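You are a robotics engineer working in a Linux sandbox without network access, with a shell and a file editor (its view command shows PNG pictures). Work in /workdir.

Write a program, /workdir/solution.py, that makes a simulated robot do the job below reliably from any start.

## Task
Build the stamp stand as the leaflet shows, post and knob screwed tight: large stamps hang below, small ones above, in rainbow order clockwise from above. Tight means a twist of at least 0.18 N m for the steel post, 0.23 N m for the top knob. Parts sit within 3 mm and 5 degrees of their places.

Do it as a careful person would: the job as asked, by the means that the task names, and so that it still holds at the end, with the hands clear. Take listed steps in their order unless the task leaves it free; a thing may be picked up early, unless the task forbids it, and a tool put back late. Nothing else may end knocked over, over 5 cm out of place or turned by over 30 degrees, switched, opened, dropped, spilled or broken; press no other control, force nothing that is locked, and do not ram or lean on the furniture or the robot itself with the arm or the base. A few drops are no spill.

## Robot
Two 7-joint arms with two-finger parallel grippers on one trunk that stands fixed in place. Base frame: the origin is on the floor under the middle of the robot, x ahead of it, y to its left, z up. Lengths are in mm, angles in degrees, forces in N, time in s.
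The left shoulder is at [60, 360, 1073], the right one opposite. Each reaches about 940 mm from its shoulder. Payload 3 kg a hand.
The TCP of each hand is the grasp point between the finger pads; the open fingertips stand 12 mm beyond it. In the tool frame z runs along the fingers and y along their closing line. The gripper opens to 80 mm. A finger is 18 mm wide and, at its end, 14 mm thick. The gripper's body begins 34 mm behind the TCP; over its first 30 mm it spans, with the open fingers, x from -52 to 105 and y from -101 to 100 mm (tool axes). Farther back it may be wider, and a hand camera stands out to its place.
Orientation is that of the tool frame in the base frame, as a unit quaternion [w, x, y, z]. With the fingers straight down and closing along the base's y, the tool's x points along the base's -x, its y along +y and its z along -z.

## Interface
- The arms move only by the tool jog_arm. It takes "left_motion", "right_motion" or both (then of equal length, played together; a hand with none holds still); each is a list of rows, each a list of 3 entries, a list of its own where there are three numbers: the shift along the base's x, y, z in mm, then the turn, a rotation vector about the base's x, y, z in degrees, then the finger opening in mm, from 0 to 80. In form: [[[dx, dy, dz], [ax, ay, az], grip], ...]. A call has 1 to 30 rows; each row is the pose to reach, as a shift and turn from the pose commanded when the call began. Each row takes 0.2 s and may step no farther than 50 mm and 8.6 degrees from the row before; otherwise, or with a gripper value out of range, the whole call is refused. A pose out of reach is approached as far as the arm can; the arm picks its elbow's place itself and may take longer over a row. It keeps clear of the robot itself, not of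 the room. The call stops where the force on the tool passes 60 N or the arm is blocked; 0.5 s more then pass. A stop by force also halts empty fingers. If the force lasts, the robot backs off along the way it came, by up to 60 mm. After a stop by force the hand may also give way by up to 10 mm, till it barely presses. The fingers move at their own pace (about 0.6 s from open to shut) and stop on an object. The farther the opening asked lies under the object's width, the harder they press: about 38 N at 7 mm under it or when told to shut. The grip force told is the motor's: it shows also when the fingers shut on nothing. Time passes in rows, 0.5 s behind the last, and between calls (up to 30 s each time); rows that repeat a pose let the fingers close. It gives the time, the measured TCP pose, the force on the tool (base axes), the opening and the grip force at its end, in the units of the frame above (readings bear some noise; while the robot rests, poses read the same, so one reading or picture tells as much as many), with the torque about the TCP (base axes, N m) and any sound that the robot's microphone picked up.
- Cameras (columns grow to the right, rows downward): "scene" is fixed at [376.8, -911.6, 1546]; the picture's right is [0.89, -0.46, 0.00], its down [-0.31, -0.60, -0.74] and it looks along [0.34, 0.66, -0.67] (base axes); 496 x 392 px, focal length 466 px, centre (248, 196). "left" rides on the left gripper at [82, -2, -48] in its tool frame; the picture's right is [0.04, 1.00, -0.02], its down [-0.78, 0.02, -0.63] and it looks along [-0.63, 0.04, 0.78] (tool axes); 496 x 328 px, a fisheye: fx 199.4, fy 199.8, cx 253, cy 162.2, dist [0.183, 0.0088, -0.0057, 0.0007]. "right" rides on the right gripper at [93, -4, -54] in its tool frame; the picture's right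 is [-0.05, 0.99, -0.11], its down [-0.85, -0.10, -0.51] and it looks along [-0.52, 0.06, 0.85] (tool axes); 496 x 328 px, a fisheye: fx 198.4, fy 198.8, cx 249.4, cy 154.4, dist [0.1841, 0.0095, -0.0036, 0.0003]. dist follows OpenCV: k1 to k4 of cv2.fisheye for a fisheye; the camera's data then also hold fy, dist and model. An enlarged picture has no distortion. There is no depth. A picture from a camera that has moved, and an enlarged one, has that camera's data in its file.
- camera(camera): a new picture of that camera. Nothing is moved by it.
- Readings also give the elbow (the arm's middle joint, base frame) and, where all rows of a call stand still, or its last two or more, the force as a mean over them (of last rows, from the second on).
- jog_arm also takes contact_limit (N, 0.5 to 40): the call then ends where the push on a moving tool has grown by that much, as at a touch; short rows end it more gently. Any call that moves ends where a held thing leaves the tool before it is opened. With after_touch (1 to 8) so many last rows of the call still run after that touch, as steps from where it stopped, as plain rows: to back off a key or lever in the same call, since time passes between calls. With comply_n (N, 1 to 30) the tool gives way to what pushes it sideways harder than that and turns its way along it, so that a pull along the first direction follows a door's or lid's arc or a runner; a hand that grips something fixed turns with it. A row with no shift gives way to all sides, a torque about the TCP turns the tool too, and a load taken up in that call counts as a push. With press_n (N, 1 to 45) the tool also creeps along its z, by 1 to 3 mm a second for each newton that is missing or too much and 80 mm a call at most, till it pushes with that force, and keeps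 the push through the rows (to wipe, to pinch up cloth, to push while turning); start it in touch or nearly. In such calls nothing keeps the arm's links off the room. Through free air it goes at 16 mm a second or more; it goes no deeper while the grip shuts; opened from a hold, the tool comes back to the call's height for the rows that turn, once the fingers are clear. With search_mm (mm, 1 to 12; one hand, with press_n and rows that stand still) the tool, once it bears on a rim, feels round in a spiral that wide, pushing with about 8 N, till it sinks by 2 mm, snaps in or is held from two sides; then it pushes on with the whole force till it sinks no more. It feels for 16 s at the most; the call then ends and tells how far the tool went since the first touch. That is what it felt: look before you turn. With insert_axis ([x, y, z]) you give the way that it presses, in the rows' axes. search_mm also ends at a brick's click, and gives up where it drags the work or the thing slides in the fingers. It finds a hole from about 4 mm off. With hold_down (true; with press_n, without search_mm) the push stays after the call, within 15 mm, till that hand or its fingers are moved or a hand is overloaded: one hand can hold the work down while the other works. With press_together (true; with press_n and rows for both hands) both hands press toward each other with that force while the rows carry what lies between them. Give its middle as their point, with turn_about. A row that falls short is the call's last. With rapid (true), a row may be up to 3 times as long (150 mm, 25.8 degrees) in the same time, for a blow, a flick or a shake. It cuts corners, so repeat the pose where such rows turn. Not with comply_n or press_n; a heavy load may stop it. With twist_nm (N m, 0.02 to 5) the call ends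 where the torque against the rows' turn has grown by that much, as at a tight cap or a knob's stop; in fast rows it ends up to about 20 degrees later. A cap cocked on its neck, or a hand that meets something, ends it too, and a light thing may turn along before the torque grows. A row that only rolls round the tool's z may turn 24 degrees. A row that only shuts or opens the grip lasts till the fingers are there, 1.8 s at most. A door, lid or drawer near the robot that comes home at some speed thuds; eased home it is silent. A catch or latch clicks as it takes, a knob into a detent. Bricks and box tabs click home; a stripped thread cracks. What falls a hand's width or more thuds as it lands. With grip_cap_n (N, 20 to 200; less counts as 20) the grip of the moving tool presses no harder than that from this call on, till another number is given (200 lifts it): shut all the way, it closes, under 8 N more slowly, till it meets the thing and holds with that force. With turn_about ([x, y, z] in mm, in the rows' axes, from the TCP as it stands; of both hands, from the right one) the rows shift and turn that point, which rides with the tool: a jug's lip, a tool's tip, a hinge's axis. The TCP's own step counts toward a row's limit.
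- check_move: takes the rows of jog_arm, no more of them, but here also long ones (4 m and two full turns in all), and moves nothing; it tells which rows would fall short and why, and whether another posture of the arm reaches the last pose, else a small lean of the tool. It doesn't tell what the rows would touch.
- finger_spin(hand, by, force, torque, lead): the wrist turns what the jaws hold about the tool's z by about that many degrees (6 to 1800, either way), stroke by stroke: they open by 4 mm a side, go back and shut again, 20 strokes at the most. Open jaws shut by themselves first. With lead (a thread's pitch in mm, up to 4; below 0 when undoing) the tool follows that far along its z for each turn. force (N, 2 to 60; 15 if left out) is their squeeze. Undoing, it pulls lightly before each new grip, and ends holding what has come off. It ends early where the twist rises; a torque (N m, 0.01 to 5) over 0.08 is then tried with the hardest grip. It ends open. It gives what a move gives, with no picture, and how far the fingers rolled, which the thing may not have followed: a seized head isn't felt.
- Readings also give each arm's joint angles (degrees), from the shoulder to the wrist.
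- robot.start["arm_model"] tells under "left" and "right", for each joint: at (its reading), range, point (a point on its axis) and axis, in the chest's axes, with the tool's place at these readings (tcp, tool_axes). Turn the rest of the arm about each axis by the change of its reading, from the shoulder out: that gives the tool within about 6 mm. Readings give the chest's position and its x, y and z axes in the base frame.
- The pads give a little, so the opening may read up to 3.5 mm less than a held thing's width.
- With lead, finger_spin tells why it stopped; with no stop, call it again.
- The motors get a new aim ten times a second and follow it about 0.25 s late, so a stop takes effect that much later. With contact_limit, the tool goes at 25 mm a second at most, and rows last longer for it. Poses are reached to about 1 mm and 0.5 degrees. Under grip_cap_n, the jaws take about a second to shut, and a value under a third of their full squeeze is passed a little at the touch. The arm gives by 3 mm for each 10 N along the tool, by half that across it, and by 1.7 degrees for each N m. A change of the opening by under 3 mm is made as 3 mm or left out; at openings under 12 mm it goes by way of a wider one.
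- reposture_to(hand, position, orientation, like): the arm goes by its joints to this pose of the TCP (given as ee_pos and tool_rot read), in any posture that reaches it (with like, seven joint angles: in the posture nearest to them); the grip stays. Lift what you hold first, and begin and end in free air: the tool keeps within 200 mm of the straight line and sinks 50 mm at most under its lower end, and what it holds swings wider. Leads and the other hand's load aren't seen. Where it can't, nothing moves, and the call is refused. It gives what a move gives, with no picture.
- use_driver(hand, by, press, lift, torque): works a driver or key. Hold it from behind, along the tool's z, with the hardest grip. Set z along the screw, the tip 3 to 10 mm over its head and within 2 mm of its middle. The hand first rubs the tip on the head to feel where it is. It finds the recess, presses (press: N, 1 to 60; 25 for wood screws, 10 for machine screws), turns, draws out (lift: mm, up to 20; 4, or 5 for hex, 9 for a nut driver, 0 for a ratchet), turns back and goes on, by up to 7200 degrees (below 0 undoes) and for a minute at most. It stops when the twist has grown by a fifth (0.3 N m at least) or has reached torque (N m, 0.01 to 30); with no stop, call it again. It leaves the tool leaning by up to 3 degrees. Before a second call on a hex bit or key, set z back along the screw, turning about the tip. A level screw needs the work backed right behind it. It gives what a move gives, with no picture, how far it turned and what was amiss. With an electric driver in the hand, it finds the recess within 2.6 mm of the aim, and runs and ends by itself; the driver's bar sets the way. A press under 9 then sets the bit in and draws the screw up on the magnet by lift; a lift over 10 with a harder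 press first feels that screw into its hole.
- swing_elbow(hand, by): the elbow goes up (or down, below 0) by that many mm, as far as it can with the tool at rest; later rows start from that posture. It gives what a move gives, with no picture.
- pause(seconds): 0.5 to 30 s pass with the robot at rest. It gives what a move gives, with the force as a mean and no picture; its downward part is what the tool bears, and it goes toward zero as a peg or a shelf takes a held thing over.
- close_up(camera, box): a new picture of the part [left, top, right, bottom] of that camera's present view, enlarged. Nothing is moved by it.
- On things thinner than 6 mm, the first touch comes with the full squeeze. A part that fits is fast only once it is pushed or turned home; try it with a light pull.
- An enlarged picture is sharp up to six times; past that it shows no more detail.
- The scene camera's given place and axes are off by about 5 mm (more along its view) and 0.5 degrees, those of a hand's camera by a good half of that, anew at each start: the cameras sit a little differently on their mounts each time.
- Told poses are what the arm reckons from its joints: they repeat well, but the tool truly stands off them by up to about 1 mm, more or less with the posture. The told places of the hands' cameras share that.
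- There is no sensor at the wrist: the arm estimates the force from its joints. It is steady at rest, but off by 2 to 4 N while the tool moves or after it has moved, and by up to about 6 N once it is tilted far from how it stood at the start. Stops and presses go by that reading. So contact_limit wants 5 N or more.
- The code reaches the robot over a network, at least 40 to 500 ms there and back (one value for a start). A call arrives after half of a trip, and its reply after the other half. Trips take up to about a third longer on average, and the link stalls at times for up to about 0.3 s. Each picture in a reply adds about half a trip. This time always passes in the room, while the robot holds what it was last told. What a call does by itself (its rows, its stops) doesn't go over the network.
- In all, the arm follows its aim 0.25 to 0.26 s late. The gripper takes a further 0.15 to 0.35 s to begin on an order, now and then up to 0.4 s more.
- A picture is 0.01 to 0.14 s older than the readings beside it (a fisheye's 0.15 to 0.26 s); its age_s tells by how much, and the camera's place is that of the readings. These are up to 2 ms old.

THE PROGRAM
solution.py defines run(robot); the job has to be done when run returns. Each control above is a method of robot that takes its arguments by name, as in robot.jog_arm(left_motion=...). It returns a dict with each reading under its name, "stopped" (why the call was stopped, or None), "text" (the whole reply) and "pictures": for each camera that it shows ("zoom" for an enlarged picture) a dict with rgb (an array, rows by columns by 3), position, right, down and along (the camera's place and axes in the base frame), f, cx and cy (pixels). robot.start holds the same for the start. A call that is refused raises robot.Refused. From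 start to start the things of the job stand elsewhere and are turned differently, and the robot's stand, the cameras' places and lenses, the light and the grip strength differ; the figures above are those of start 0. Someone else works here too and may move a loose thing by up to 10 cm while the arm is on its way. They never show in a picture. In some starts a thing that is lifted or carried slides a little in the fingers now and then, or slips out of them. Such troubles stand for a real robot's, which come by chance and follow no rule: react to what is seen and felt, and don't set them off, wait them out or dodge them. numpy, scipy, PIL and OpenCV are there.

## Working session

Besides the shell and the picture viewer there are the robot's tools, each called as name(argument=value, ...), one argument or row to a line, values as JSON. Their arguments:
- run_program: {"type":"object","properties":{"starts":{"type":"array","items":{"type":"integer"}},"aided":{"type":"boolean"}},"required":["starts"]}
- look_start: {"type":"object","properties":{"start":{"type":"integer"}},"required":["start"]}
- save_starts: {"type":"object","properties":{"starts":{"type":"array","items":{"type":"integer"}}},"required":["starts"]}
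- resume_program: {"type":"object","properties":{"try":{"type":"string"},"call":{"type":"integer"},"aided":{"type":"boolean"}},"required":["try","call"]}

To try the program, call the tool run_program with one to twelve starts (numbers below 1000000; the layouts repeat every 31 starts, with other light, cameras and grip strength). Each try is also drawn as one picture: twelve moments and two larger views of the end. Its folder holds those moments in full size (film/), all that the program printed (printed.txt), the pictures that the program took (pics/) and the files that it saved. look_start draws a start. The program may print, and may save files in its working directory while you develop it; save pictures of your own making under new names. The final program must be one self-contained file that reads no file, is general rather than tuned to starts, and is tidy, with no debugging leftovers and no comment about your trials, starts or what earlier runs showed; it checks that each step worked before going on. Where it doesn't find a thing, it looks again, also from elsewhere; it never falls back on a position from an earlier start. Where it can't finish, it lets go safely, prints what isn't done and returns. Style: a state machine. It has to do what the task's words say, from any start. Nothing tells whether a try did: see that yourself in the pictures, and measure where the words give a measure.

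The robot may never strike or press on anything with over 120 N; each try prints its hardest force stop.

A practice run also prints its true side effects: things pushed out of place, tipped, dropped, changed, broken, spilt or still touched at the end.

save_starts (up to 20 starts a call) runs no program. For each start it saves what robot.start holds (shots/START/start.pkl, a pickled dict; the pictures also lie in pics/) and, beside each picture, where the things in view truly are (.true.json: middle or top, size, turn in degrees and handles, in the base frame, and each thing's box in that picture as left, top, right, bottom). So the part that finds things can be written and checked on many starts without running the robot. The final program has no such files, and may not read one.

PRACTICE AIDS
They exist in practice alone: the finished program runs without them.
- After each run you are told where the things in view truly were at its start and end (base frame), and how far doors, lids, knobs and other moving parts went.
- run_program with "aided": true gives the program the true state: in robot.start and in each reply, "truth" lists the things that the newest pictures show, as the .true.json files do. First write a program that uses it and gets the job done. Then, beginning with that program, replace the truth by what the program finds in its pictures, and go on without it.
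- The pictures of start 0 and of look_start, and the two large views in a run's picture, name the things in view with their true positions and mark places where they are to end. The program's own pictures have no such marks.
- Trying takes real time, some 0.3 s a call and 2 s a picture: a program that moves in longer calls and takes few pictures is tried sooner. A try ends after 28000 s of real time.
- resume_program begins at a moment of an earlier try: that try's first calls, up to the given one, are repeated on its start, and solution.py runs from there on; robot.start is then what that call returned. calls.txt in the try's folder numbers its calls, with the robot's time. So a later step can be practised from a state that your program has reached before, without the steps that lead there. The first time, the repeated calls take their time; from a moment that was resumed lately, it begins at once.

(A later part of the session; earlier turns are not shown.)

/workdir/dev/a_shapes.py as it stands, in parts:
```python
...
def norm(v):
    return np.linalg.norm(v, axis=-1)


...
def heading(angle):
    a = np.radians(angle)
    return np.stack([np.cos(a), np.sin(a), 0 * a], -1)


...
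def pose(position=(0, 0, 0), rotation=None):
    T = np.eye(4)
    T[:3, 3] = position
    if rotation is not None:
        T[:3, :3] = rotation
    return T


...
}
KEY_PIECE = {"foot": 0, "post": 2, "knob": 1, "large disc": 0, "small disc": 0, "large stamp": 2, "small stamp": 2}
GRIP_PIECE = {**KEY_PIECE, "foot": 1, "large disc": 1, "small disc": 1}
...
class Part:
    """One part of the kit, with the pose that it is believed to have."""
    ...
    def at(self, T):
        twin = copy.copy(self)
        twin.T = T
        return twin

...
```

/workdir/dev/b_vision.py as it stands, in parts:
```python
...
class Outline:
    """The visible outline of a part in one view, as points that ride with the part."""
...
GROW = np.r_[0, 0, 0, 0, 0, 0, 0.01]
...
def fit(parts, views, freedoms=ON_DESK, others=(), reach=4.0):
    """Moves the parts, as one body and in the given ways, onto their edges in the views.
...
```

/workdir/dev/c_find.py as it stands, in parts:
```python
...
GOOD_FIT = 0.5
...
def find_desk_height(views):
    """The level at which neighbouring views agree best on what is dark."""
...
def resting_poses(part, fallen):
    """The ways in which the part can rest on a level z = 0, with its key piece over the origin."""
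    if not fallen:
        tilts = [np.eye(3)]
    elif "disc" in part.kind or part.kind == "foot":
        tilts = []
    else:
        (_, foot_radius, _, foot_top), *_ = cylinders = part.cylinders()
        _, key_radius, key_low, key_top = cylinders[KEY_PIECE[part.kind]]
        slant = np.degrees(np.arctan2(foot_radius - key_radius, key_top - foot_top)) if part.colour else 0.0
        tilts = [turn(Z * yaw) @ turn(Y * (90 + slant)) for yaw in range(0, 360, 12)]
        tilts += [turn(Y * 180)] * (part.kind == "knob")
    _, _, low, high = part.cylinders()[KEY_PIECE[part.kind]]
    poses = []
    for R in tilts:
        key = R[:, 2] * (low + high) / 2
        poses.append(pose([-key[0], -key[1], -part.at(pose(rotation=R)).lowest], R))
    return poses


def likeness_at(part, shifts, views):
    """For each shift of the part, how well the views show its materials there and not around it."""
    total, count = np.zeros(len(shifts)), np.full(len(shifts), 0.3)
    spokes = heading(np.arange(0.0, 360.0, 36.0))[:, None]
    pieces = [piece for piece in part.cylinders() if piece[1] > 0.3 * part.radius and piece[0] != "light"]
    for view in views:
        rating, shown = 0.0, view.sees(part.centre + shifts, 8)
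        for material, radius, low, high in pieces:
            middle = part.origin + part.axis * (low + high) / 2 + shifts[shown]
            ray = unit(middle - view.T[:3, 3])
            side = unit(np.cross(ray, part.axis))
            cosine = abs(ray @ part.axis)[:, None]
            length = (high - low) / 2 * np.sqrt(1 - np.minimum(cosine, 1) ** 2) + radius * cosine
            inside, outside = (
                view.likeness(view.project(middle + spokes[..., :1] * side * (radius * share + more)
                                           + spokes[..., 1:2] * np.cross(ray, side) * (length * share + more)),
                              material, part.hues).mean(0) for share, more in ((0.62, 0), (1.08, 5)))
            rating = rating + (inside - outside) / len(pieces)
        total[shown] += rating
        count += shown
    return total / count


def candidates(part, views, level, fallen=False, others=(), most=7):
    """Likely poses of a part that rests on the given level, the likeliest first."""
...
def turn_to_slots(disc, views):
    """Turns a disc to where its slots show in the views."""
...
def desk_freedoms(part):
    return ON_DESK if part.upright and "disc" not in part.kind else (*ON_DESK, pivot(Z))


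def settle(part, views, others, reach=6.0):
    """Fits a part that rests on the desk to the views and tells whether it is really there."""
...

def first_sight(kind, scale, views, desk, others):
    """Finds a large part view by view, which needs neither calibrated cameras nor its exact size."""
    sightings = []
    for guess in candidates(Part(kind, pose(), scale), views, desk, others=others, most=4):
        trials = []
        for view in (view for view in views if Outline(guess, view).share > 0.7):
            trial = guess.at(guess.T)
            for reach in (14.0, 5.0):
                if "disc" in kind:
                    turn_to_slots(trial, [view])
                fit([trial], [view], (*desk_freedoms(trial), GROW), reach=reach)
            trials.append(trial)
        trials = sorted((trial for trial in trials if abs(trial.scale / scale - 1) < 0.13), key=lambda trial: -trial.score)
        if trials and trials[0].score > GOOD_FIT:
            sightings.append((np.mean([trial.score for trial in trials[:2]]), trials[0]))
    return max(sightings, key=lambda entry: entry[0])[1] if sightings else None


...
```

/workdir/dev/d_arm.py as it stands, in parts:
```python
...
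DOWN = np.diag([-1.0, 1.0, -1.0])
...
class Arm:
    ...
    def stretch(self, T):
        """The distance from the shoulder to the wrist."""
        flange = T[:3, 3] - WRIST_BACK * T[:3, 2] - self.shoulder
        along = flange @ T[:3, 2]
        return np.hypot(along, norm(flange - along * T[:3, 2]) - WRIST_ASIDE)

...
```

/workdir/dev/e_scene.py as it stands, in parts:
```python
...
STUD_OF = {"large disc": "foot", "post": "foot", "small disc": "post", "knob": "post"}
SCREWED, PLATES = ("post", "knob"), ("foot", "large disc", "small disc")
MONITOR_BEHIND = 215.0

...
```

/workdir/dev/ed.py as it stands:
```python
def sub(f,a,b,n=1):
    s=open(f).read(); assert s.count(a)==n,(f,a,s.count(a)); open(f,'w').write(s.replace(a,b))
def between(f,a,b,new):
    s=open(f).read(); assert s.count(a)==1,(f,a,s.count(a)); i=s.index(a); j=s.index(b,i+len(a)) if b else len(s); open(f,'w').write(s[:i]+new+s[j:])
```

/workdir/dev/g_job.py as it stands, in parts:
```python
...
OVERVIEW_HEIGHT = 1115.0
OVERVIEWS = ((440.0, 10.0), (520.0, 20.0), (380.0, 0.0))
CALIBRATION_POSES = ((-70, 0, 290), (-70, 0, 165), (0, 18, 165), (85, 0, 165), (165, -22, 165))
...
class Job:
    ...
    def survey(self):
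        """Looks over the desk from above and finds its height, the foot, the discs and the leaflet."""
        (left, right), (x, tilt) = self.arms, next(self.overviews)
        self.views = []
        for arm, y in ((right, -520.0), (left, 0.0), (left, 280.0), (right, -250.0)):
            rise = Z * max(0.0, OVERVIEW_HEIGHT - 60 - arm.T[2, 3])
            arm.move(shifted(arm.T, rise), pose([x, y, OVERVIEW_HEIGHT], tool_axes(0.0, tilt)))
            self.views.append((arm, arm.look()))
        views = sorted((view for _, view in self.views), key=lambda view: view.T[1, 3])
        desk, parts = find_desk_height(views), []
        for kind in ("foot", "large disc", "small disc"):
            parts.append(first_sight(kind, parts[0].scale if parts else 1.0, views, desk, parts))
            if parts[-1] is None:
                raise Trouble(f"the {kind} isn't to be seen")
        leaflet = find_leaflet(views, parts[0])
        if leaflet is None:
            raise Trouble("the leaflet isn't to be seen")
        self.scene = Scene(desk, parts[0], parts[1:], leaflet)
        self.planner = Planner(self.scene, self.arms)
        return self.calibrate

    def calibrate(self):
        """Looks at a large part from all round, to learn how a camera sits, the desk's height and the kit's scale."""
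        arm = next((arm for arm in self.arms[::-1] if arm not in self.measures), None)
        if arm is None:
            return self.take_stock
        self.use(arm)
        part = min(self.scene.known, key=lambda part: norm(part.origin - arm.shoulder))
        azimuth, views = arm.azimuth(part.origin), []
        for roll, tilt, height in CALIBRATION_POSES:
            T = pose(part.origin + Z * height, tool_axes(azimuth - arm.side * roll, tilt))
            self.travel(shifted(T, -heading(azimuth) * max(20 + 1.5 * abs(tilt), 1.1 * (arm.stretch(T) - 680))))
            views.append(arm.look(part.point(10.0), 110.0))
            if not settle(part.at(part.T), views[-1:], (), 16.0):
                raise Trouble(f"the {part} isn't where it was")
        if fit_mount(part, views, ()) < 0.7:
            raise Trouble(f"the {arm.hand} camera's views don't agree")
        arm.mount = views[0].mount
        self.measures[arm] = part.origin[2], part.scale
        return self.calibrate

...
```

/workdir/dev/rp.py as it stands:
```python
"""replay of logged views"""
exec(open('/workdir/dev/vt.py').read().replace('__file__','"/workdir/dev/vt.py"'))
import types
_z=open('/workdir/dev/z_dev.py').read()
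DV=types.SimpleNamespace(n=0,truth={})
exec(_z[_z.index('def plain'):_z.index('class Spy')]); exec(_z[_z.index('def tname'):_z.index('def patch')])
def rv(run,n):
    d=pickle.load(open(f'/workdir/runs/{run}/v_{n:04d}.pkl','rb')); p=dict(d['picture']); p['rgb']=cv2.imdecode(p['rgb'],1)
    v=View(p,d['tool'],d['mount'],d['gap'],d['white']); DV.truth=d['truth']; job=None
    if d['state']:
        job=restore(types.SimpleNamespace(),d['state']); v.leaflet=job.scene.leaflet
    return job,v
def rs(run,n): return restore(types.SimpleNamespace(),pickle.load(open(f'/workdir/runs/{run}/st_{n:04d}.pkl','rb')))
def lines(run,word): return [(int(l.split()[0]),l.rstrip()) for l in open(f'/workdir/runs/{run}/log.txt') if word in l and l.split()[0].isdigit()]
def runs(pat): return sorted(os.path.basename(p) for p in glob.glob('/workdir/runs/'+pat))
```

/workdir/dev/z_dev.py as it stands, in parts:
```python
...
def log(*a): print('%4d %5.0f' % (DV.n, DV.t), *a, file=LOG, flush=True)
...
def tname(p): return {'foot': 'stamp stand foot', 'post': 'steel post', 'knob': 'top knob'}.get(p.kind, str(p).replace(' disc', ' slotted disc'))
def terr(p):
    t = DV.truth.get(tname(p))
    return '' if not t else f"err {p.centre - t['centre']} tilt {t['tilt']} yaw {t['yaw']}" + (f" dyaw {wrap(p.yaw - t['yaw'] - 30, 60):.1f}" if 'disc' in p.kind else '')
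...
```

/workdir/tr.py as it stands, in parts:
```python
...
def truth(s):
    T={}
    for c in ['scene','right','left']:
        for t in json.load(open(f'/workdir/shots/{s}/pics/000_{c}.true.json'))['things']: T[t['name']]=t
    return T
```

View /tmp/m.png

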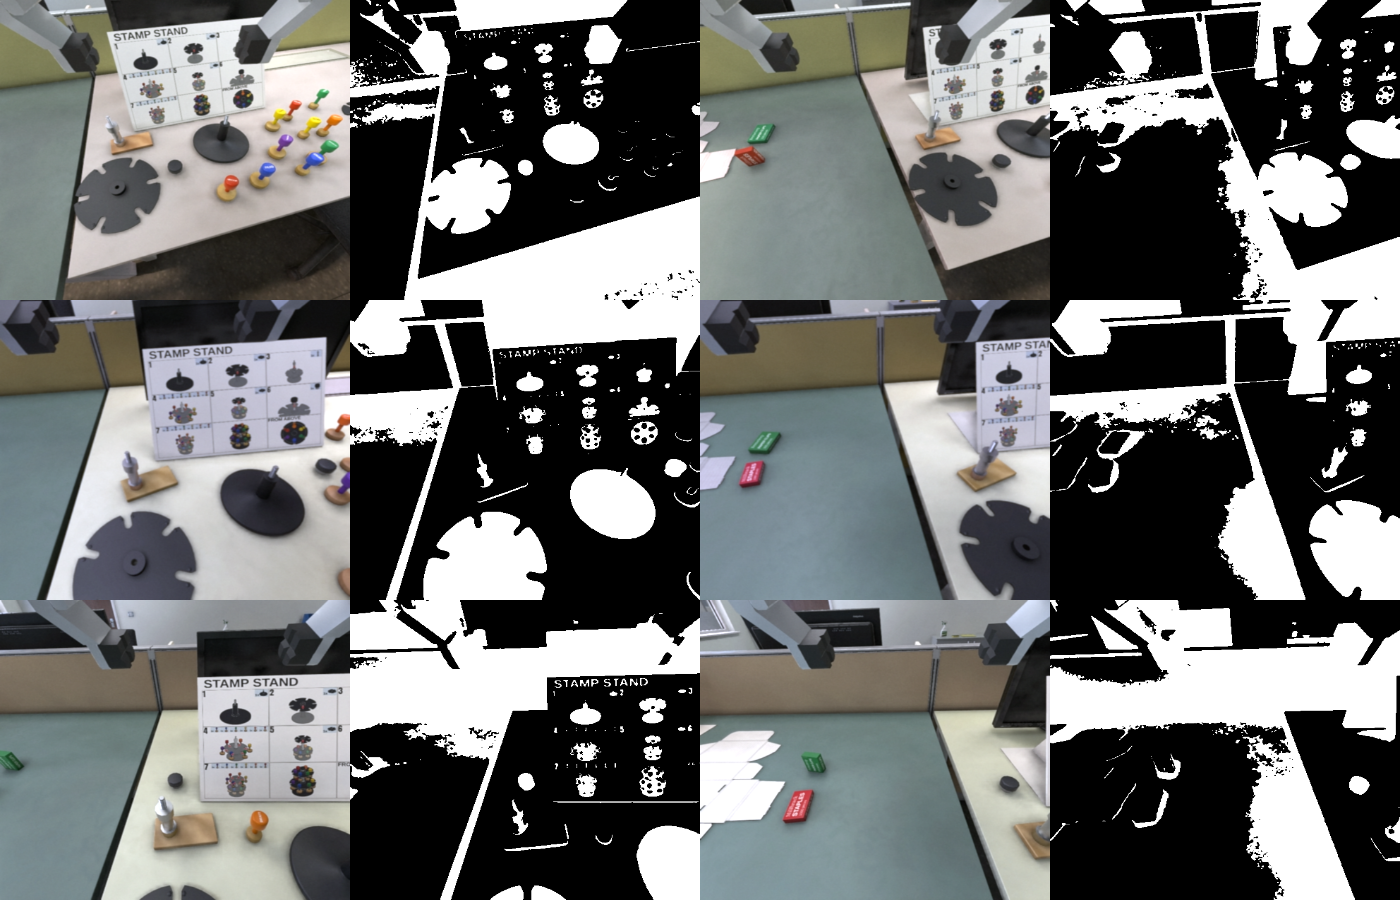

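```bash
cd /workdir/dev; python3 - <<'E'
from ed import *
sub('c_find.py','''    spokes = heading(np.arange(0.0, 360.0, 36.0))[:, None]
''','''    spokes = heading(np.arange(0.0, 360.0, 17.2 if part.kind in PLATES else 36.0))[:, None]
    rings = ((0.85 if part.kind in PLATES else 0.62, 0), (1.08, 5))
''')
sub('c_find.py','for share, more in ((0.62, 0), (1.08, 5)))','for share, more in rings)')
sub('e_scene.py','SCREWED, PLATES = ("post", "knob"), ("foot", "large disc", "small disc")\n','')
sub('a_shapes.py','KEY_PIECE = {','SCREWED, PLATES = ("post", "knob"), ("foot", "large disc", "small disc")\nKEY_PIECE = {')
sub('c_find.py','''    elif "disc" in part.kind or part.kind == "foot":''','''    elif part.kind in PLATES:''')
between('c_find.py','def first_sight(','        trials = sorted((trial for','''def rough_fit(part, view):
    """The part fitted to one view with its size left free, which needs no calibrated camera."""
    trial = part.at(part.T)
    for reach in (18.0, 10.0, 4.0):
        if "disc" in part.kind:
            turn_to_slots(trial, [view])
        fit([trial], [view], (*desk_freedoms(trial), GROW), reach=reach)
    return trial


def first_sight(kind, scale, views, desk, others):
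    """Finds the foot or a disc before the cameras are calibrated."""
    sightings = []
    for guess in candidates(Part(kind, pose(), scale), views, desk, others=others, most=5):
        trials = [rough_fit(guess, view) for view in views if Outline(guess, view).share > 0.6]
''')
sub('g_job.py','if not settle(part.at(part.T), views[-1:], (), 16.0):','if rough_fit(part, views[-1]).score < GOOD_FIT:')
sub('g_job.py','for kind in ("foot", "large disc", "small disc"):','for kind in PLATES:')
sub('g_job.py','((440.0, 10.0), (520.0, 20.0), (380.0, 0.0))','((440.0, 10.0), (380.0, 0.0), (490.0, 14.0))')
E
cd ..; cat > /tmp/a.py <<'E'
exec(open('/workdir/dev/rp.py').read())
for s in (0,1,3,4,5,7,8,10):
    vs=[rv(f'012_start{s}',n)[1] for n in (3,12,6,9)]
    rv(f'012_start{s}',12)
    desk=find_desk_height(vs); parts=[]; out=[]
    for kind in PLATES:
        p=first_sight(kind,parts[0].scale if parts else 1.0,vs,desk,parts)
        c=[norm((c.origin-p.origin)) for c in candidates(Part(kind,pose(),parts[0].scale if parts else 1.0),vs,desk,others=parts,most=5)]
        parts.append(p); out.append('%.2f s%.3f '%(p.score,p.radius*2/DV.truth[tname(p)]['size'][0])+terr(p)[4:24]+' %d %.0f'%(np.argmin(c),min(c)))
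    print(s,out)
E
python3 /tmp/a.py
cat > dev/lg <<'E'
#!/bin/bash
# lg run from to [all]
awk -v a=$2 -v b=$3 '$1>=a && $1<=b' /workdir/runs/$1/log.txt | { [ -n "$4" ] && cat || grep -v '     \. '; } | sed -e 's/; the c.*//' -e 's/\.0\([],)]\)/\1/g' -e "s/np.float64//;s/('contact_limit', /(cl /;s/ (left hand)//;s/ (right hand)//;s/the force on the tool changed by as much as was asked/force/;s/the torque grew by the amount asked/twist/;s/  */ /g;s/, /,/g;s/'//g" | cut -c1-${W:-210}
E
dev/lg 012_start3 81 100 a;  dev/lg 012_start3 290 322 a; dev/lg 012_start3 100 290 | grep -E 'placed|stroke|plan|way|!'
```

```text
0 ['1.00 s0.981 [-4.92 -5.37  0.65]  0 5', '1.00 s1.000 [-3.94  1.09  1.69]  0 11', '1.00 s0.990 [-6.91 -2.45  1.6 ]  0 5']
1 ['0.98 s1.000 [-1.86  0.82 -3.9 ]  0 5', '1.00 s1.001 [-4.44  3.38 -4.  ]  0 9', '0.99 s1.004 [-2.1  -0.93 -3.96]  0 8']
3 ['0.98 s0.993 [-5.48  0.67  2.26]  0 3', '0.99 s0.989 [-3.62  1.64  2.81]  0 2', '0.99 s0.987 [-2.52  6.72  2.77]  0 9']
4 ['1.00 s0.999 [-0.64  4.29 -2.1 ]  0 3', '1.00 s1.002 [-1.88  5.48 -2.8 ]  0 12', '1.00 s1.012 [ 6.06 -0.59 -2.73]  0 6']
5 ['0.97 s1.000 [-2.64  0.18  1.44]  0 9', '1.00 s0.994 [-4.81  0.4   1.35]  0 13', '0.99 s0.996 [ 1.34 -1.44  1.38]  0 9']
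7 ['0.97 s1.003 [-4.32  6.1  -5.97]  0 5', '1.00 s0.992 [-5.25  0.5  -5.77]  0 8', '0.99 s0.993 [-5.77  4.98 -5.78]  0 2']
8 ['0.98 s0.982 [-7.48  2.02  4.67]  0 3', '0.99 s0.976 [-6.91 -1.52  6.48]  0 7', '1.00 s0.979 [-1.68  5.48  6.48]  0 8']
10 ['1.00 s0.995 [-2.74  5.3   4.2 ]  0 8', '1.00 s0.996 [-4.14  4.58  4.79]  0 13', '1.00 s0.983 [-3.52  4.71  4.7 ]  0 12']
 81 115 calib large disc 0.94 scale 1.0573 [497.2 128.4 752.4] err [ 0.2 0.4 -0.2] tilt 0 yaw -167.0 dyaw -0.1
 81 115 CALIBRATE None left
 81 115 TAKE_STOCK None left
 81 115 SEARCH None left
 81 115 CHOOSE None left
 81 115 plan turn 0 (large disc,right,0,0,(0)) cpu 0.0
 81 115 FETCH large disc left
 83 125 . l 27 [400.4,500,1115.4] F [-0.1,0.4,-0.1] Mz 0.03 gap 80.0 0.0 q [-16 -34 -5 145 -3 69 -20] 
 85 129 . r 13 [624.2,-115.4,908.9] F [-1,-0.5,-1.6] Mz 0.06 gap 80.0 0.1 q [ 7 24 17 112 -10 45 7] 
 87 130 stand foot True 0.98 el 0.91 moved [ 0.6 -0. 0.3] 0.0 err [0. 0.6 0.6] tilt 0 yaw 8.0
 89 134 . r 12 [497.1,128.4,831.2] F [0.7,-0.1,0.7] Mz 0.04 gap 45.0 0.1 q [ 28 39 22 102 -20 42 12] 
 92 138 . r 8 (cl 10) [496.9,128.9,795.2] F [-0.9,-0.8,-0.8] Mz -0.01 gap 45.0 0.0 q [ 30 43 20 101 -21 40 13] 
 93 140 . r 5 (cl 10) [496.8,129.3,770.3] F [0.1,-1.2,0.7] Mz 0.12 gap 45.0 0.1 q [ 31 46 19 100 -23 37 14] 
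 94 142 . r 1 [497,129.2,770.5] F [0,-1.2,0.7] Mz 0.11 gap 0.0 41.9 q [ 31 46 19 100 -23 37 14] 
 94 142 TROUBLE Trouble("the fingers didnt close on the large disc")
 94 142 RECOVER large disc right
 95 143 . r 1 [497,129.3,770.5] F [0.1,-1.3,0.6] Mz 0.13 gap 13.0 0.0 q [ 31 46 19 100 -23 37 14] 
 96 145 . r 7 [497.8,129,831.7] F [-1.4,0.2,-2.8] Mz -0.11 gap 13.0 0.1 q [ 29 39 21 102 -20 43 12] 
 98 147 LOST large disc 0.08 [497. 129.1 753.2] [0. 0. 1.] err [42. 28.1 0.6] tilt 0 yaw -167.0 dyaw 0.5
 98 147 placed large disc False 0.00 off [-192.3 198. -86.2] 0.0 err [42. 28.1 0.6] tilt 0 yaw -167.0 dyaw 0.5
 98 147 FOUND large disc 0.67 [454.7 100.4 753.2] [0. 0. 1.] err [-0.3 -0.6 0.6] tilt 0 yaw -167.0 dyaw 1.2
 98 147 CHOOSE large disc right
 98 147 plan turn 0 (large disc,right,0,-1,(0)) cpu 0.0
 98 147 FETCH large disc right
 100 150 . r 8 [625.1,-115.6,910.1] F [-0.3,0.7,-2.4] Mz -0.02 gap 13.0 0.1 q [ 7 24 17 112 -10 45 6] 
 290 484 . r 6 [608.4,-194,919.6] F [-0.1,-1.2,-2.2] Mz -0.19 gap 35.3 0.0 q [ 4 14 11 127 17 34 -77] 
 290 484 CHECK large purple stamp right
 292 485 stand large disc True 0.58 el 0.51 moved [-0.6 0.6 -0.3] -0.0 err [-0.9 1.3 -0.7] tilt 0 yaw 168.0 dyaw -0.0
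 292 485 placed large purple stamp True 0.89 off [-1. 0.1 0. ] 0.0 TRUE r -1.4 t -0.6 err [-0.4 0.8 -0.7] tilt 0 yaw -171.0
 292 485 CHOOSE large purple stamp right
 292 485 plan turn 0 (large orange stamp,right,15,-4,(0.8)) cpu 0.1
 292 485 FETCH large orange stamp right
 294 490 . r 16 [523.4,-527.2,880.8] F [0.3,-0.1,0.2] Mz -0.02 gap 35.3 0.0 q [ -1 8 -18 149 5 9 1] 
 297 494 . r 8 (cl 10) [531.5,-532.4,845.2] F [-1.6,0.1,-0.2] Mz 0.04 gap 35.3 0.0 q [ -8 15 -10 146 13 4 -6] 
 298 496 . r 5 (cl 10) [536,-534.1,822.9] F [-0.4,0.3,-0.6] Mz 0.12 gap 35.3 0.1 q [ -9 19 -8 144 14 2 -6] 
 299 497 . r 1 [535.9,-534.3,822.8] F [0.4,-0.3,0] Mz 0.1 gap 23.9 54.7 q [ -8 19 -9 144 14 2 -6] 
 300 499 . r 5 [536.4,-534,862.9] F [-0.9,0.7,-4.3] Mz -0.14 gap 23.9 55.1 q [ -3 13 -15 145 9 8 -2] 
 300 499 DELIVER large orange stamp right
 300 499 HANG large orange stamp right
 302 503 . r 18 [532,-30.2,906.5] F [-1.5,-0.9,-0.7] Mz 0.03 gap 23.9 54.9 q [ 21 18 17 122 -30 42 102] 
 304 505 hold large orange stamp 0.95 tcp shift [0.8 0.3 0.5] rot [-0. -1. -0.] err [-1.1 0.5 0.3] tilt 0 yaw -7.0
 304 505 stand foot True 0.93 el 0.61 moved [0. 0. 0.] 0.0 err [0. 0.5 0.3] tilt 0 yaw 7.0
 304 505 way [array([539.5,-37.5,872.6]),array([577.3,-71.6,872.6]),array([577.3,-71.6,860.6])]
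 305 508 . r 13 (cl 10) [555,-51.5,872.6] F [-1.9,0.5,-1.4] Mz 0.09 gap 23.9 54.8 q [ 20 23 14 121 -32 38 101] 
 306 510 ! r 11 (cl 8) [556.3,-52.7,872.7] F [-2.6,1.4,-2.4] Mz 0.0 gap 23.9 54.6 q [ 19 23 15 121 -32 38 100] stopped in row 3: force; the 
 306 510 TROUBLE Trouble("the large orange stamp didnt slide into its slot")
 306 510 RECOVER large orange stamp right
 307 512 . r 7 [531.1,-30.6,907] F [-0.1,-0.4,-4] Mz -0.1 gap 23.9 54.7 q [ 22 18 16 122 -30 42 102] 
 309 513 hold large orange stamp 0.94 tcp shift [0.1 0. 0. ] rot [ 0. -0.3 0. ] err [-0.3 0.8 -0.6] tilt 0 yaw -7.0
 309 513 stand foot True 0.94 el 0.61 moved [0. 0. 0.] 0.0 err [0. 0.5 0.3] tilt 0 yaw 7.0
 309 513 CHOOSE large orange stamp right
 309 513 DELIVER large orange stamp right
 309 513 HANG large orange stamp right
 311 516 . r 8 [533,-31,907.4] F [-0.1,-0.4,-1.2] Mz -0.06 gap 23.8 54.9 q [ 11 16 23 129 -28 27 52] 
 313 518 hold large orange stamp 0.96 tcp shift [ 0. -0. 0.] rot [ 0. -0.2 0. ] err [-0.2 0.6 0.1] tilt 1 yaw 40.0
 313 518 way [array([539.7,-37.4,872.6]),array([577.4,-71.5,872.6]),array([577.4,-71.5,860.6])]
 314 521 . r 13 (cl 10) [553.8,-50.4,872] F [-5.6,1.7,-0.7] Mz 0.09 gap 23.8 54.4 q [ 11 22 20 127 -32 24 52] 
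 315 522 ! r 11 (cl 8) [553.8,-51.3,872.4] F [-3.2,0,0.3] Mz 0.18 gap 23.8 54.8 q [ 11 21 20 127 -32 24 52] stopped in row 3: force; the 
 315 522 TROUBLE Trouble("the large orange stamp didnt slide into its slot")
 315 522 RECOVER large orange stamp right
 316 525 . r 8 [533,-30.3,907.5] F [-1.2,-2,-2] Mz -0.1 gap 23.8 54.9 q [ 12 16 23 129 -28 27 52] 
 318 526 hold large orange stamp 0.96 tcp shift [-0.3 0.1 0.2] rot [-0. 0.4 -0. ] err [-0.8 0.9 -0.2] tilt 1 yaw 39.0
 318 526 CHOOSE large orange stamp right
 318 526 DELIVER large orange stamp right
 318 526 HANG large orange stamp right
 320 528 . r 1 [533,-31.4,908.4] F [-0.3,-1.3,-2.5] Mz -0.11 gap 23.8 54.7 q [ 12 16 23 129 -28 27 51] 
 322 529 hold large orange stamp 0.96 tcp shift [-0.1 0. 0.1] rot [-0. 0.1 -0. ] err [ 0.1 0.6 -0.2] tilt 2 yaw 40.0
 322 529 way [array([539.2,-37.6,872.8]),array([577. ,-71.6,872.8]),array([577. ,-71.6,860.8])]
 116 170 way [array([ 624.4,-115.8,905.9]),array([ 624.4,-115.8,857.6])]
 118 176 ! r 16 (cl 6) [624.7,-115.7,857.3] F [-0.6,0.7,-4.1] Mz 0.1 gap 30.8 55.0 q [ 8 29 16 113 -12 39 7] stopped in row 16: force; the 
 122 180 placed large disc True 0.86 off [ 0. 0.2 -0.2] 0.0 err [ 0.2 0.9 -0.4] tilt 0 yaw 170.0 dyaw -0.1
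 122 180 plan turn 0 (post,left,0,-3,(0.1)) cpu 0.0
 136 201 way [array([ 625.1,-116.2,973.9]),array([ 625.1,-116.2,942.3])]
 138 206 ! l 10 (cl 6) [625,-116.5,947.8] F [0.9,1,-2.9] Mz 0.15 gap 25.7 55.0 q [ 27 43 19 75 -15 64 7] stopped in row 9: force
 140 210 stroke [180. 12. 6.] {twist_nm: 0.4} -> 180 False [(st,[625,-116,811],8),(la,[625,-116,848],170),(st,[625,-116,918],74),(sm,[706,-588,761],-60)]
 145 223 stroke [270. 12. 6.] {twist_nm: 0.4} -> 270 False [(st,[625,-116,811],8),(la,[625,-116,848],170),(st,[625,-116,917],164),(sm,[706,-588,761],-60)]
 150 236 stroke [270. 12. 6.] {twist_nm: 0.4} -> 270 False [(st,[625,-116,811],8),(la,[626,-116,848],170),(st,[625,-116,916],-105),(sm,[706,-588,761],-60)]
 155 250 stroke [270. 12. 6.] {twist_nm: 0.4} -> 270 False [(st,[625,-116,811],8),(la,[626,-117,848],170),(st,[625,-116,915],-14),(sm,[706,-588,761],-60)]
 159 263 ! l 26 (twist_nm,0.4) [625.7,-116.5,943.9] F [2.8,1,-0.5] Mz -0.1 gap 25.7 55.0 q [ 16 48 36 75 -28 66 -113] stopped in row 22: twist
 160 263 stroke [270. 12. 6.] {twist_nm: 0.4} -> 217 True [(st,[625,-116,811],8),(la,[626,-117,848],169),(st,[625,-116,915],130),(sm,[706,-588,761],-60)]
 164 270 ! l 18 (twist_nm,0.3) [624.7,-117.3,943.6] F [0.3,-0.2,0.7] Mz -0.41 gap 25.8 55.1 q [40 42 0 75 0 63 89] stopped in row 4: twist
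 165 270 stroke [45. 3. 6.] {twist_nm: 0.3} -> 1 True [(st,[625,-116,811],8),(la,[626,-117,848],170),(st,[625,-116,915],130),(sm,[706,-588,761],-60)]
 166 272 ! l 10 (twist_nm,0.8) [624.4,-117.3,943.6] F [1.3,1.4,-0.6] Mz 0.01 gap 25.7 55.1 q [40 42 0 76 0 63 85] stopped in row 5: twist
 167 272 stroke [20. 3. 8.] {twist_nm: 0.8} -> 4 True [(st,[625,-116,811],8),(la,[626,-117,848],170),(st,[625,-116,915],130),(sm,[706,-588,761],-60)]
 171 277 plan turn 0 (large green stamp,right,15,-16,(1.1)) cpu 0.6
 185 301 way [array([538.3,-40.9,872.1]),array([577.3,-73.5,872.1]),array([577.3,-73.5,860.1])]
 191 312 placed large green stamp True 0.81 off [-1.2 -1.4 0. ] -0.0 TRUE r -1.5 t -2.1 err [ 0. 0.3 -0.5] tilt 0 yaw 41.0
 203 327 placed large green stamp True 0.75 off [-0.1 0.3 0. ] -0.0 TRUE r -0.6 t -0.0 err [ 0.1 0.6 -0.3] tilt 0 yaw 41.0
 203 327 plan turn 0 (large blue stamp,left,15,26,(1.3)) cpu 0.6
 217 354 way [array([647.6,-3.6,872.6]),array([638.2,-53.5,872.6]),array([638.2,-53.5,860.6])]
 223 365 placed large blue stamp True 0.93 off [-0.6 -0.3 0. ] 0.0 TRUE r -0.8 t -0.7 err [0.2 0.2 0. ] tilt 0 yaw -161.0
 223 365 plan turn 0 (large yellow stamp,right,15,40,(1.5)) cpu 0.4
 237 388 way [array([ 517.7,-156.2,872.2]),array([ 565.4,-138.5,872.2]),array([ 565.4,-138.5,860.2])]
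 243 399 placed large yellow stamp True 0.83 off [-1. 0.6 0. ] 0.0 TRUE r -1.0 t -0.2 err [ 0.8 0.3 -0.5] tilt 0 yaw -94.0
 243 399 plan turn 0 (large red stamp,right,-15,100,(2.7)) cpu 0.4
 255 423 way [array([ 714.9,-191.8,872.6]),array([ 676. ,-159.1,872.6]),array([ 676. ,-159.1,860.6])]
 261 434 placed large red stamp True 1.00 off [-0.4 0.2 0. ] -0.0 TRUE r -0.6 t -0.0 err [ 0.2 0.8 -0.4] tilt 0 yaw -49.0
 261 434 plan turn 120 (large purple stamp,right,15,23,(1.2)) cpu 2.2
 270 452 stroke [120. 10. -2.] {} -> 119 False [(st,[626,-116,811],7),(la,[627,-117,848],168),(st,[626,-116,915],126),(sm,[706,-588,761],-60)]
 274 457 plan turn 0 (large purple stamp,right,15,23,(1.2)) cpu 0.1
 286 474 way [array([ 602.3,-229.9,872.7]),array([ 612.9,-180.1,872.7]),array([ 612.9,-180.1,860.7])]
```

```bash
cd /workdir; dev/lg 012_start3 262 274 a; for s in 0 5 8 10; do echo == $s; W=170 dev/lg 012_start$s 0 2000 | grep -E 'stroke|twist' | sed 's/,(sm.*//;s/q \[[^]]*\]//' | grep -v -E '> 2(69|70|71) False' | head -22; done
```

```text
 263 441 . r 16 [626,-116.7,1002.8] F [0.2,0.9,-1.8] Mz -0.15 gap 38.8 0.0 q [ 5 16 20 108 -7 56 -56] 
 265 442 stand large disc True 0.93 el 0.91 moved [ 0.3 0.2 -0.1] 0.1 err [ 0.2 0.9 -0.4] tilt 0 yaw 170.0 dyaw 0.1
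 266 445 . r 8 (cl 10) [626.1,-115.9,965.8] F [0.9,0.2,-1.1] Mz 0.1 gap 38.8 0.0 q [ 5 19 20 110 -8 52 -55] 
 267 447 . r 5 (cl 10) [625.7,-116.6,942.6] F [-0.6,-0.7,-0.1] Mz 0.12 gap 38.8 0.1 q [ 5 21 19 112 -9 49 -54] 
 268 448 . r 1 [625.1,-116.2,941.9] F [-3,-0.5,-0.2] Mz 0.2 gap 25.8 55.1 q [ 5 21 19 112 -9 49 -54] 
 269 452 . r 15 [625.8,-116.1,942.8] F [-0.5,3.6,-0.7] Mz 0.42 gap 25.9 55.3 q [ 21 20 2 111 -1 49 60] 
 270 452 stroke [120. 10. -2.] {} -> 119 False [(st,[626,-116,811],7),(la,[627,-117,848],168),(st,[626,-116,915],126),(sm,[706,-588,761],-60)]
 271 453 . r 1 [625.8,-117.1,941.9] F [-0.5,0.7,-1.4] Mz 0.02 gap 36.9 0.1 q [ 21 20 2 112 -1 48 61] 
 272 455 . r 7 [625.7,-115.5,1002.9] F [0.6,-0.7,-2.7] Mz -0.05 gap 36.9 0.1 q [ 21 15 2 109 -1 56 60] 
 274 457 stand large disc True 0.95 el 0.91 moved [ 0.5 0.2 -0. ] -2.7 err [-0.3 0.7 -0.5] tilt 0 yaw 168.0 dyaw -0.0
 274 457 CHOOSE post right
 274 457 plan turn 0 (large purple stamp,right,15,23,(1.2)) cpu 0.1
 274 457 FETCH large purple stamp right
== 0
 169 282 stroke [176. 12. 6.] {twist_nm: 0.4} -> 176 False [(st,[663,-42,806],-103),(la,[663,-42,839],-68),(st,[663,-42,904],-150)
 198 365 ! l 26 (twist_nm,0.4) [663.1,-41.8,920.5] F [-0.6,2,0.6] Mz -0.14 gap 23.3 37.7  stopped in row 18: twist
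 199 365 stroke [270. 12. 6.] {twist_nm: 0.4} -> 170 True [(st,[663,-41,806],-101),(la,[663,-41,839],-66),(st,[663,-41,899],129)
 203 373 ! l 18 (twist_nm,0.3) [664.6,-40.4,920.8] F [0.1,2.3,0.9] Mz -0.06 gap 23.3 38.3  stopped in row 5: twist
 204 373 stroke [45. 3. 6.] {twist_nm: 0.3} -> 1 True [(st,[665,-40,806],-101),(la,[665,-40,839],-66),(st,[665,-40,899],129)
 205 377 ! l 10 (twist_nm,0.8) [664.7,-42,920.7] F [0.2,0.5,-0.7] Mz -0.12 gap 23.3 37.9  stopped in row 8: twist
 206 377 stroke [20. 3. 8.] {twist_nm: 0.8} -> 12 True [(st,[666,-41,806],-102),(la,[666,-40,839],-67),(st,[666,-41,899],125)
 293 540 stroke [180. 10. -2.] {} -> 180 False [(st,[666,-41,806],79),(la,[666,-42,839],113),(st,[666,-41,899],-54)
== 5
 167 215 stroke [180. 12. 6.] {twist_nm: 0.4} -> 180 False [(st,[656,-62,817],91),(la,[655,-61,853],-17),(st,[656,-62,924],-175)
 207 302 ! l 26 (twist_nm,0.4) [633.9,-86.8,950.9] F [3.3,-0.8,-2.2] Mz 0.1 gap 25.4 47.2  stopped in row 4: twist
 208 302 stroke [270. 12. 6.] {twist_nm: 0.4} -> 6 True [(st,[635,-86,817],66),(la,[636,-86,853],-42),(st,[635,-86,919],51)
 212 308 ! l 18 (twist_nm,0.3) [633.6,-87.5,946.4] F [0.6,0.3,0.1] Mz -0.06 gap 25.6 47.1  stopped in row 5: twist
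 213 308 stroke [45. 3. 6.] {twist_nm: 0.3} -> 2 True [(st,[635,-86,817],66),(la,[636,-86,853],-42),(st,[635,-86,919],49)
 215 311 stroke [20. 3. 8.] {twist_nm: 0.8} -> 19 False [(st,[636,-85,817],65),(la,[637,-85,853],-43),(st,[636,-85,919],41)
 384 576 stroke [180. 12. 6.] {twist_nm: 0.4} -> 180 False [(st,[636,-85,817],65),(la,[637,-85,853],-44),(st,[636,-85,919],41)
 418 667 ! l 26 (twist_nm,0.4) [634,-86.1,986.3] F [-2.6,3.4,0] Mz -0.02 gap 31.8 33.9  stopped in row 5: twist
 419 667 stroke [270. 12. 6.] {twist_nm: 0.4} -> 14 True [(st,[628,-90,817],53),(la,[629,-91,853],-55),(st,[628,-90,919],23)
 423 672 ! l 18 (twist_nm,0.3) [634.3,-84,987.5] F [1.3,0.8,0.8] Mz -0.05 gap 32.0 34.4  stopped in row 5: twist
 424 672 stroke [45. 3. 6.] {twist_nm: 0.3} -> 2 True [(st,[629,-90,817],53),(la,[629,-90,853],-56),(st,[629,-90,919],23)
== 8
 143 250 ! r 26 (twist_nm,0.4) [720.8,-108.3,931.3] F [0.4,0,-1] Mz -0.3 gap 25.0 60.1  stopped in row 7: twist
 144 250 stroke [270. 12. 6.] {twist_nm: 0.4} -> 32 True [(st,[724,-109,805],-62),(la,[724,-109,840],-90),(st,[724,-109,905],160)
 148 255 ! r 18 (twist_nm,0.3) [722.9,-109.4,931.7] F [-2,1.8,-0.3] Mz -0.18 gap 25.0 60.2  stopped in row 4: twist
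 149 255 stroke [45. 3. 6.] {twist_nm: 0.3} -> 1 True [(st,[724,-109,805],-62),(la,[724,-109,840],-90),(st,[724,-109,905],160)
 151 260 stroke [20. 3. 8.] {twist_nm: 0.8} -> 18 False [(st,[724,-109,805],-62),(la,[724,-109,840],-91),(st,[724,-109,905],160)
 238 399 stroke [60. 10. -2.] {} -> 60 False [(st,[723,-109,805],-63),(la,[723,-109,840],-91),(st,[723,-109,905],159)
== 10
 96 145 stroke [182. 12. 6.] {twist_nm: 0.4} -> 182 False [(st,[794,122,799],-79),(la,[794,123,833],-106),(st,[794,122,898],-83)
 115 197 ! l 26 (twist_nm,0.4) [794.5,122.3,917.3] F [-1.9,0.7,1.1] Mz -0.08 gap 23.5 54.3  stopped in row 26: twist
 116 197 stroke [270. 12. 6.] {twist_nm: 0.4} -> 269 True [(st,[795,123,799],-79),(la,[795,123,833],-107),(st,[795,123,894],-80)
 120 206 ! l 18 (twist_nm,0.3) [794.3,122.7,918.3] F [-1.2,0.3,-1.3] Mz -0.26 gap 23.8 54.3  stopped in row 4: twist
 121 206 stroke [45. 3. 6.] {twist_nm: 0.3} -> 1 True [(st,[795,123,799],-79),(la,[795,123,833],-107),(st,[795,123,894],-81)
 123 210 stroke [20. 3. 8.] {twist_nm: 0.8} -> 19 False [(st,[795,123,799],-79),(la,[795,123,833],-107),(st,[795,123,894],-85)
 176 307 stroke [240. 10. -2.] {} -> 240 False [(st,[795,124,799],86),(la,[795,123,833],58),(st,[795,123,894],79)
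```

```bash
cd /workdir; W=190 dev/lg 012_start5 185 208 a | sed 's/,(sm.*//;s/q \[[^]]*\]//'; W=190 dev/lg 012_start5 380 384 a| sed 's/q \[[^]]*\]//';  W=190 dev/lg 012_start5 408 419 a | sed 's/q \[[^]]*\]//'
```

```text
 185 259 . l 1 [652.2,-63.8,947.3] F [6.6,-4,-2.2] Mz 0.06 gap 25.6 46.6  
 186 266 . l 26 (twist_nm,0.4) [655.1,-62.1,948.3] F [12.1,0.1,3.4] Mz 0.07 gap 25.6 46.8  
 187 266 stroke [270. 12. 6.] {twist_nm: 0.4} -> 270 False [(st,[655,-59,820],90),(la,[654,-58,856],-18),(st,[651,-58,922],-173)
 187 266 RUN_DOWN post left
 188 268 . l 1 [656.3,-61.7,948.1] F [0.8,-0.7,0.1] Mz 0.15 gap 38.6 0.1  
 189 272 . l 15 [649.5,-63.8,944.1] F [1.2,-0.5,-0.2] Mz 0.14 gap 38.6 0.1  
 190 273 . l 1 [651.2,-64.2,945] F [6.6,-3.7,1.1] Mz 0.06 gap 25.6 47.2  
 191 280 . l 26 (twist_nm,0.4) [649.9,-61.3,943.8] F [-4,6.5,2] Mz 0.07 gap 25.6 46.9  
 192 280 stroke [270. 12. 6.] {twist_nm: 0.4} -> 270 False [(st,[643,-55,817],37),(la,[644,-56,854],-71),(st,[643,-56,920],20)
 192 280 RUN_DOWN post left
 193 283 . l 1 [649.2,-60,943.3] F [1.9,1.2,-0.3] Mz 0.04 gap 38.8 0.0  
 194 287 . l 15 [654.1,-67.4,946.4] F [-2.1,-2.2,-0.1] Mz 0.05 gap 38.2 0.1  
 195 288 . l 1 [653.9,-67.6,946] F [-3.8,-4.4,-2.1] Mz 0.24 gap 0.0 34.2  
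 195 288 TROUBLE Trouble("the fingers didnt close on the post")
 195 288 RECOVER post left
 196 290 . l 1 [651.1,-70.2,946] F [-4.5,-2.9,0.7] Mz 0.14 gap 12.6 0.0  
 197 291 . l 6 [656.5,-59.7,1005.3] F [-0.3,1.5,-1.6] Mz 0.12 gap 13.0 0.1  
 197 291 TROUBLE Trouble("the left arm didnt arrive (out of reach)")
 197 291 RECOVER post left
 199 292 stand large disc False 0.09 el 0.92 moved [0. 0. 0.] 0.0 err [20.9 24.9 -0.5] tilt 0 yaw -40.0 dyaw 23.1
 199 292 stand large disc False 0.08 el 0.92 moved [0. 0. 0.] 3.0 err [20.9 24.9 -0.5] tilt 0 yaw -40.0 dyaw 23.1
 199 292 stand large disc True 0.92 el 0.97 moved [ 2.8 9.2 -0.3] 4.0 err [ 0.1 0.1 -0.8] tilt 0 yaw -40.0 dyaw 0.0
 199 292 CHOOSE post left
 199 292 SCREW post left
 201 294 . l 2 [634.2,-87.9,1011.6] F [1.9,0.6,-1] Mz 0.22 gap 39.0 0.1  
 203 296 stand large disc True 0.99 el 0.92 moved [ 0. -0.2 0.4] 0.1 err [ 0.2 -0.2 -0.4] tilt 0 yaw -40.0 dyaw 0.1
 204 298 . l 8 (cl 10) [635.9,-87,975.5] F [1,-1.2,-1.5] Mz 0.29 gap 39.0 0.2  
 205 300 . l 5 (cl 10) [634.2,-87.7,951.5] F [1.4,0.3,0.8] Mz 0.1 gap 39.0 0.0  
 206 301 . l 1 [633.3,-86.8,951.3] F [-2.9,2.6,-0.1] Mz 0.08 gap 25.4 47.2  
 206 301 RUN_DOWN post left
 207 302 ! l 26 (twist_nm,0.4) [633.9,-86.8,950.9] F [3.3,-0.8,-2.2] Mz 0.1 gap 25.4 47.2  stopped in row 4: twist
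 208 302 stroke [270. 12. 6.] {twist_nm: 0.4} -> 6 True [(st,[635,-86,817],66),(la,[636,-86,853],-42),(st,[635,-86,919],51)
 208 302 TIGHTEN post left
 380 568 hold knob 0.95 tcp shift [0.2 0.2 0.6] rot [-0. -0.9 -0. ] 
 380 568 stand small disc True 0.89 el 0.80 moved [-0.6 -0. -0.5] -0.1 err [-0.6 -0.2 -1.1] tilt 0 yaw -43.0 dyaw -0.4
 380 568 way [array([ 636. ,-85.8,1017.3]),array([636. ,-85.8,987.7])]
 381 569 . l 3 (cl 6) [636.1,-85.9,1005.8] F [-0.1,-1.1,-0.9] Mz 0.15 gap 32.0 47.3  
 382 571 ! l 9 (cl 6) [635.7,-85.1,994.5] F [1.6,1,1.6] Mz 0.32 gap 32.0 46.4  stopped in row 6: force
 382 571 SCREW knob left
 382 571 RUN_DOWN knob left
 383 576 . l 19 (twist_nm,0.4) [636.4,-85.9,993.8] F [2.2,-0.3,0.2] Mz 0.23 gap 32.0 47.1  
 384 576 stroke [180. 12. 6.] {twist_nm: 0.4} -> 180 False [(st,[636,-85,817],65),(la,[637,-85,853],-44),(st,[636,-85,919],41),(sm,[637,-85,956],-43)]
 384 576 RUN_DOWN knob left
 408 646 . l 26 (twist_nm,0.4) [636.4,-84,987.3] F [6.7,-1.7,-1] Mz 0.35 gap 31.8 36.5  
 409 646 stroke [270. 12. 6.] {twist_nm: 0.4} -> 270 False [(st,[636,-83,817],66),(la,[637,-83,853],-42),(st,[636,-83,919],42),(sm,[637,-84,956],-42)]
 409 646 RUN_DOWN knob left
 410 647 . l 1 (grip_cap_n,200) [636.7,-83.7,987.1] F [1,0.9,-0.8] Mz 0.33 gap 45.8 0.1  
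 411 651 . l 15 [633.1,-85.2,987.4] F [1.3,0.7,-0.8] Mz 0.12 gap 45.8 0.1  
 412 653 . l 1 (grip_cap_n,37.05668789808917) [634.2,-86,987.5] F [6.4,-2.1,-0.7] Mz 0.2 gap 31.8 34.2  
 413 658 . l 26 (twist_nm,0.4) [633.5,-88.5,987.8] F [5.3,-6.8,0.7] Mz 0.17 gap 31.8 34.2  
 414 658 stroke [270. 12. 6.] {twist_nm: 0.4} -> 270 False [(st,[633,-89,818],58),(la,[633,-88,855],-50),(st,[632,-87,921],34),(sm,[632,-87,957],-50)]
 414 658 RUN_DOWN knob left
 415 660 . l 1 (grip_cap_n,200) [633.5,-88.2,988.1] F [0.9,0.1,-0.9] Mz -0.08 gap 45.8 0.1  
 416 664 . l 15 [635.3,-82.4,986.3] F [1.5,0,-0.7] Mz -0.01 gap 45.8 0.0  
 417 665 . l 1 (grip_cap_n,37.05668789808917) [636.4,-83.6,986.9] F [8,-3,0.2] Mz 0.1 gap 31.8 33.5  
 418 667 ! l 26 (twist_nm,0.4) [634,-86.1,986.3] F [-2.6,3.4,0] Mz -0.02 gap 31.8 33.9  stopped in row 5: twist
 419 667 stroke [270. 12. 6.] {twist_nm: 0.4} -> 14 True [(st,[628,-90,817],53),(la,[629,-91,853],-55),(st,[628,-90,919],23),(sm,[629,-91,956],-62)]
 419 667 TIGHTEN knob left
```

```bash
cd /workdir; W=190 dev/lg 012_start5 162 197 a | grep -v RUN_DOWN | sed 's/,(sm.*//;s/Mz.* q/q/' | grep -v stroke; python3 - <<'E'
exec(open('/workdir/dev/rp.py').read())
job,v=rv('012_start5',203); print(job.arm.stretch(pose([656,-62,950],DOWN)),job.arm.stretch(pose([656,-62,1010],DOWN)), job.arms[1].stretch(pose([656,-62,950],DOWN)))
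E
```

```text
 163 207 hold post 0.96 tcp shift [-0.1 0.2 -0.4] rot [-0. 0.2 -0. ] err [0. 0.1 0.3] tilt 0 yaw 5.0
 163 207 stand large disc True 1.00 el 0.90 moved [-0.1 -0.2 0. ] -0.1 err [-0.1 -0.1 -0.5] tilt 0 yaw -17.0 dyaw 0.1
 163 207 way [array([654.9,-62.5,976.3]),array([654.9,-62.5,945.1])]
 164 208 . l 3 (cl 6) [654.9,-62.4,963.8] F [0.6,0.4,-2.3] q [ -2 56 60 75 -48 75 22] 
 165 210 ! l 10 (cl 6) [656,-62.1,950.9] F [2.2,0.4,-3.8] q [ -2 56 59 76 -48 74 22] stopped in row 7: force
 165 210 SCREW post left
 166 215 . l 19 (twist_nm,0.4) [655.1,-61.4,950.1] F [-2,4.4,-2.8] q [ -8 68 75 75 -65 82 -153] 
 168 216 . l 1 [655.1,-61.4,950.4] F [0,1,-1.3] q [ -8 68 75 75 -65 82 -153] 
 169 220 . l 15 [656,-63.3,950.5] F [0.4,-1.6,0.3] q [ 4 49 45 77 -36 68 108] 
 170 221 . l 1 [655,-62.3,950.4] F [-4.3,2.7,0.8] q [ 4 48 45 78 -36 67 108] 
 171 227 . l 26 (twist_nm,0.4) [657.8,-61.7,949.2] F [3.8,2.5,-1.7] q [ -8 68 75 75 -65 81 -153] 
 173 228 . l 1 [656,-62.9,950.1] F [-0.4,1.3,-1.7] q [ -8 68 75 75 -64 82 -153] 
 174 232 . l 15 [655.4,-61.9,949.6] F [0.9,-0.6,-2.3] q [ 4 49 45 78 -35 68 107] 
 175 233 . l 1 [655.9,-62.8,949.6] F [4,-3.2,-0.4] q [ 4 49 45 77 -35 68 107] 
 176 239 . l 26 (twist_nm,0.4) [658.5,-62,948.9] F [7.7,-2.1,-2.6] q [ -8 68 75 74 -65 82 -153] 
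 178 241 . l 1 [658.9,-61.9,948.8] F [1.1,2.1,-1.1] q [ -8 68 75 74 -65 82 -153] 
 179 244 . l 15 [652.6,-62.9,948.4] F [2.1,1.1,-0.5] q [ 4 48 45 78 -35 67 108] 
 180 246 . l 1 [654.1,-63.5,948.5] F [7.4,-4.4,-0.3] q [ 4 49 45 77 -35 68 107] 
 181 252 . l 26 (twist_nm,0.4) [656.3,-61.8,949.1] F [9.2,-0.8,0.7] q [ -8 68 75 75 -65 82 -153] 
 183 254 . l 1 [658.6,-61.4,949.2] F [-0.3,1,0.1] q [ -8 68 75 75 -65 82 -153] 
 184 258 . l 15 [650.6,-62.6,946.1] F [0.3,0.7,-0.7] q [ 4 48 45 78 -36 68 108] 
 185 259 . l 1 [652.2,-63.8,947.3] F [6.6,-4,-2.2] q [ 5 49 45 78 -36 68 108] 
 186 266 . l 26 (twist_nm,0.4) [655.1,-62.1,948.3] F [12.1,0.1,3.4] q [ -8 67 75 76 -65 81 -152] 
 188 268 . l 1 [656.3,-61.7,948.1] F [0.8,-0.7,0.1] q [ -8 68 75 76 -65 81 -152] 
 189 272 . l 15 [649.5,-63.8,944.1] F [1.2,-0.5,-0.2] q [ 4 48 44 79 -35 67 108] 
 190 273 . l 1 [651.2,-64.2,945] F [6.6,-3.7,1.1] q [ 5 48 44 78 -35 67 107] 
 191 280 . l 26 (twist_nm,0.4) [649.9,-61.3,943.8] F [-4,6.5,2] q [ -8 68 75 76 -65 82 -152] 
 193 283 . l 1 [649.2,-60,943.3] F [1.9,1.2,-0.3] q [ -9 68 75 77 -65 81 -152] 
 194 287 . l 15 [654.1,-67.4,946.4] F [-2.1,-2.2,-0.1] q [ 6 49 44 77 -35 68 107] 
 195 288 . l 1 [653.9,-67.6,946] F [-3.8,-4.4,-2.1] q [ 6 49 44 77 -35 68 107] 
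 195 288 TROUBLE Trouble("the fingers didnt close on the post")
 195 288 RECOVER post left
 196 290 . l 1 [651.1,-70.2,946] F [-4.5,-2.9,0.7] q [ 6 49 44 77 -34 68 107] 
 197 291 . l 6 [656.5,-59.7,1005.3] F [-0.3,1.5,-1.6] q [ 5 45 45 75 -33 73 105] 
 197 291 TROUBLE Trouble("the left arm didnt arrive (out of reach)")
 197 291 RECOVER post left
647.8818375622728 658.3546729864286 584.4608227929691
```

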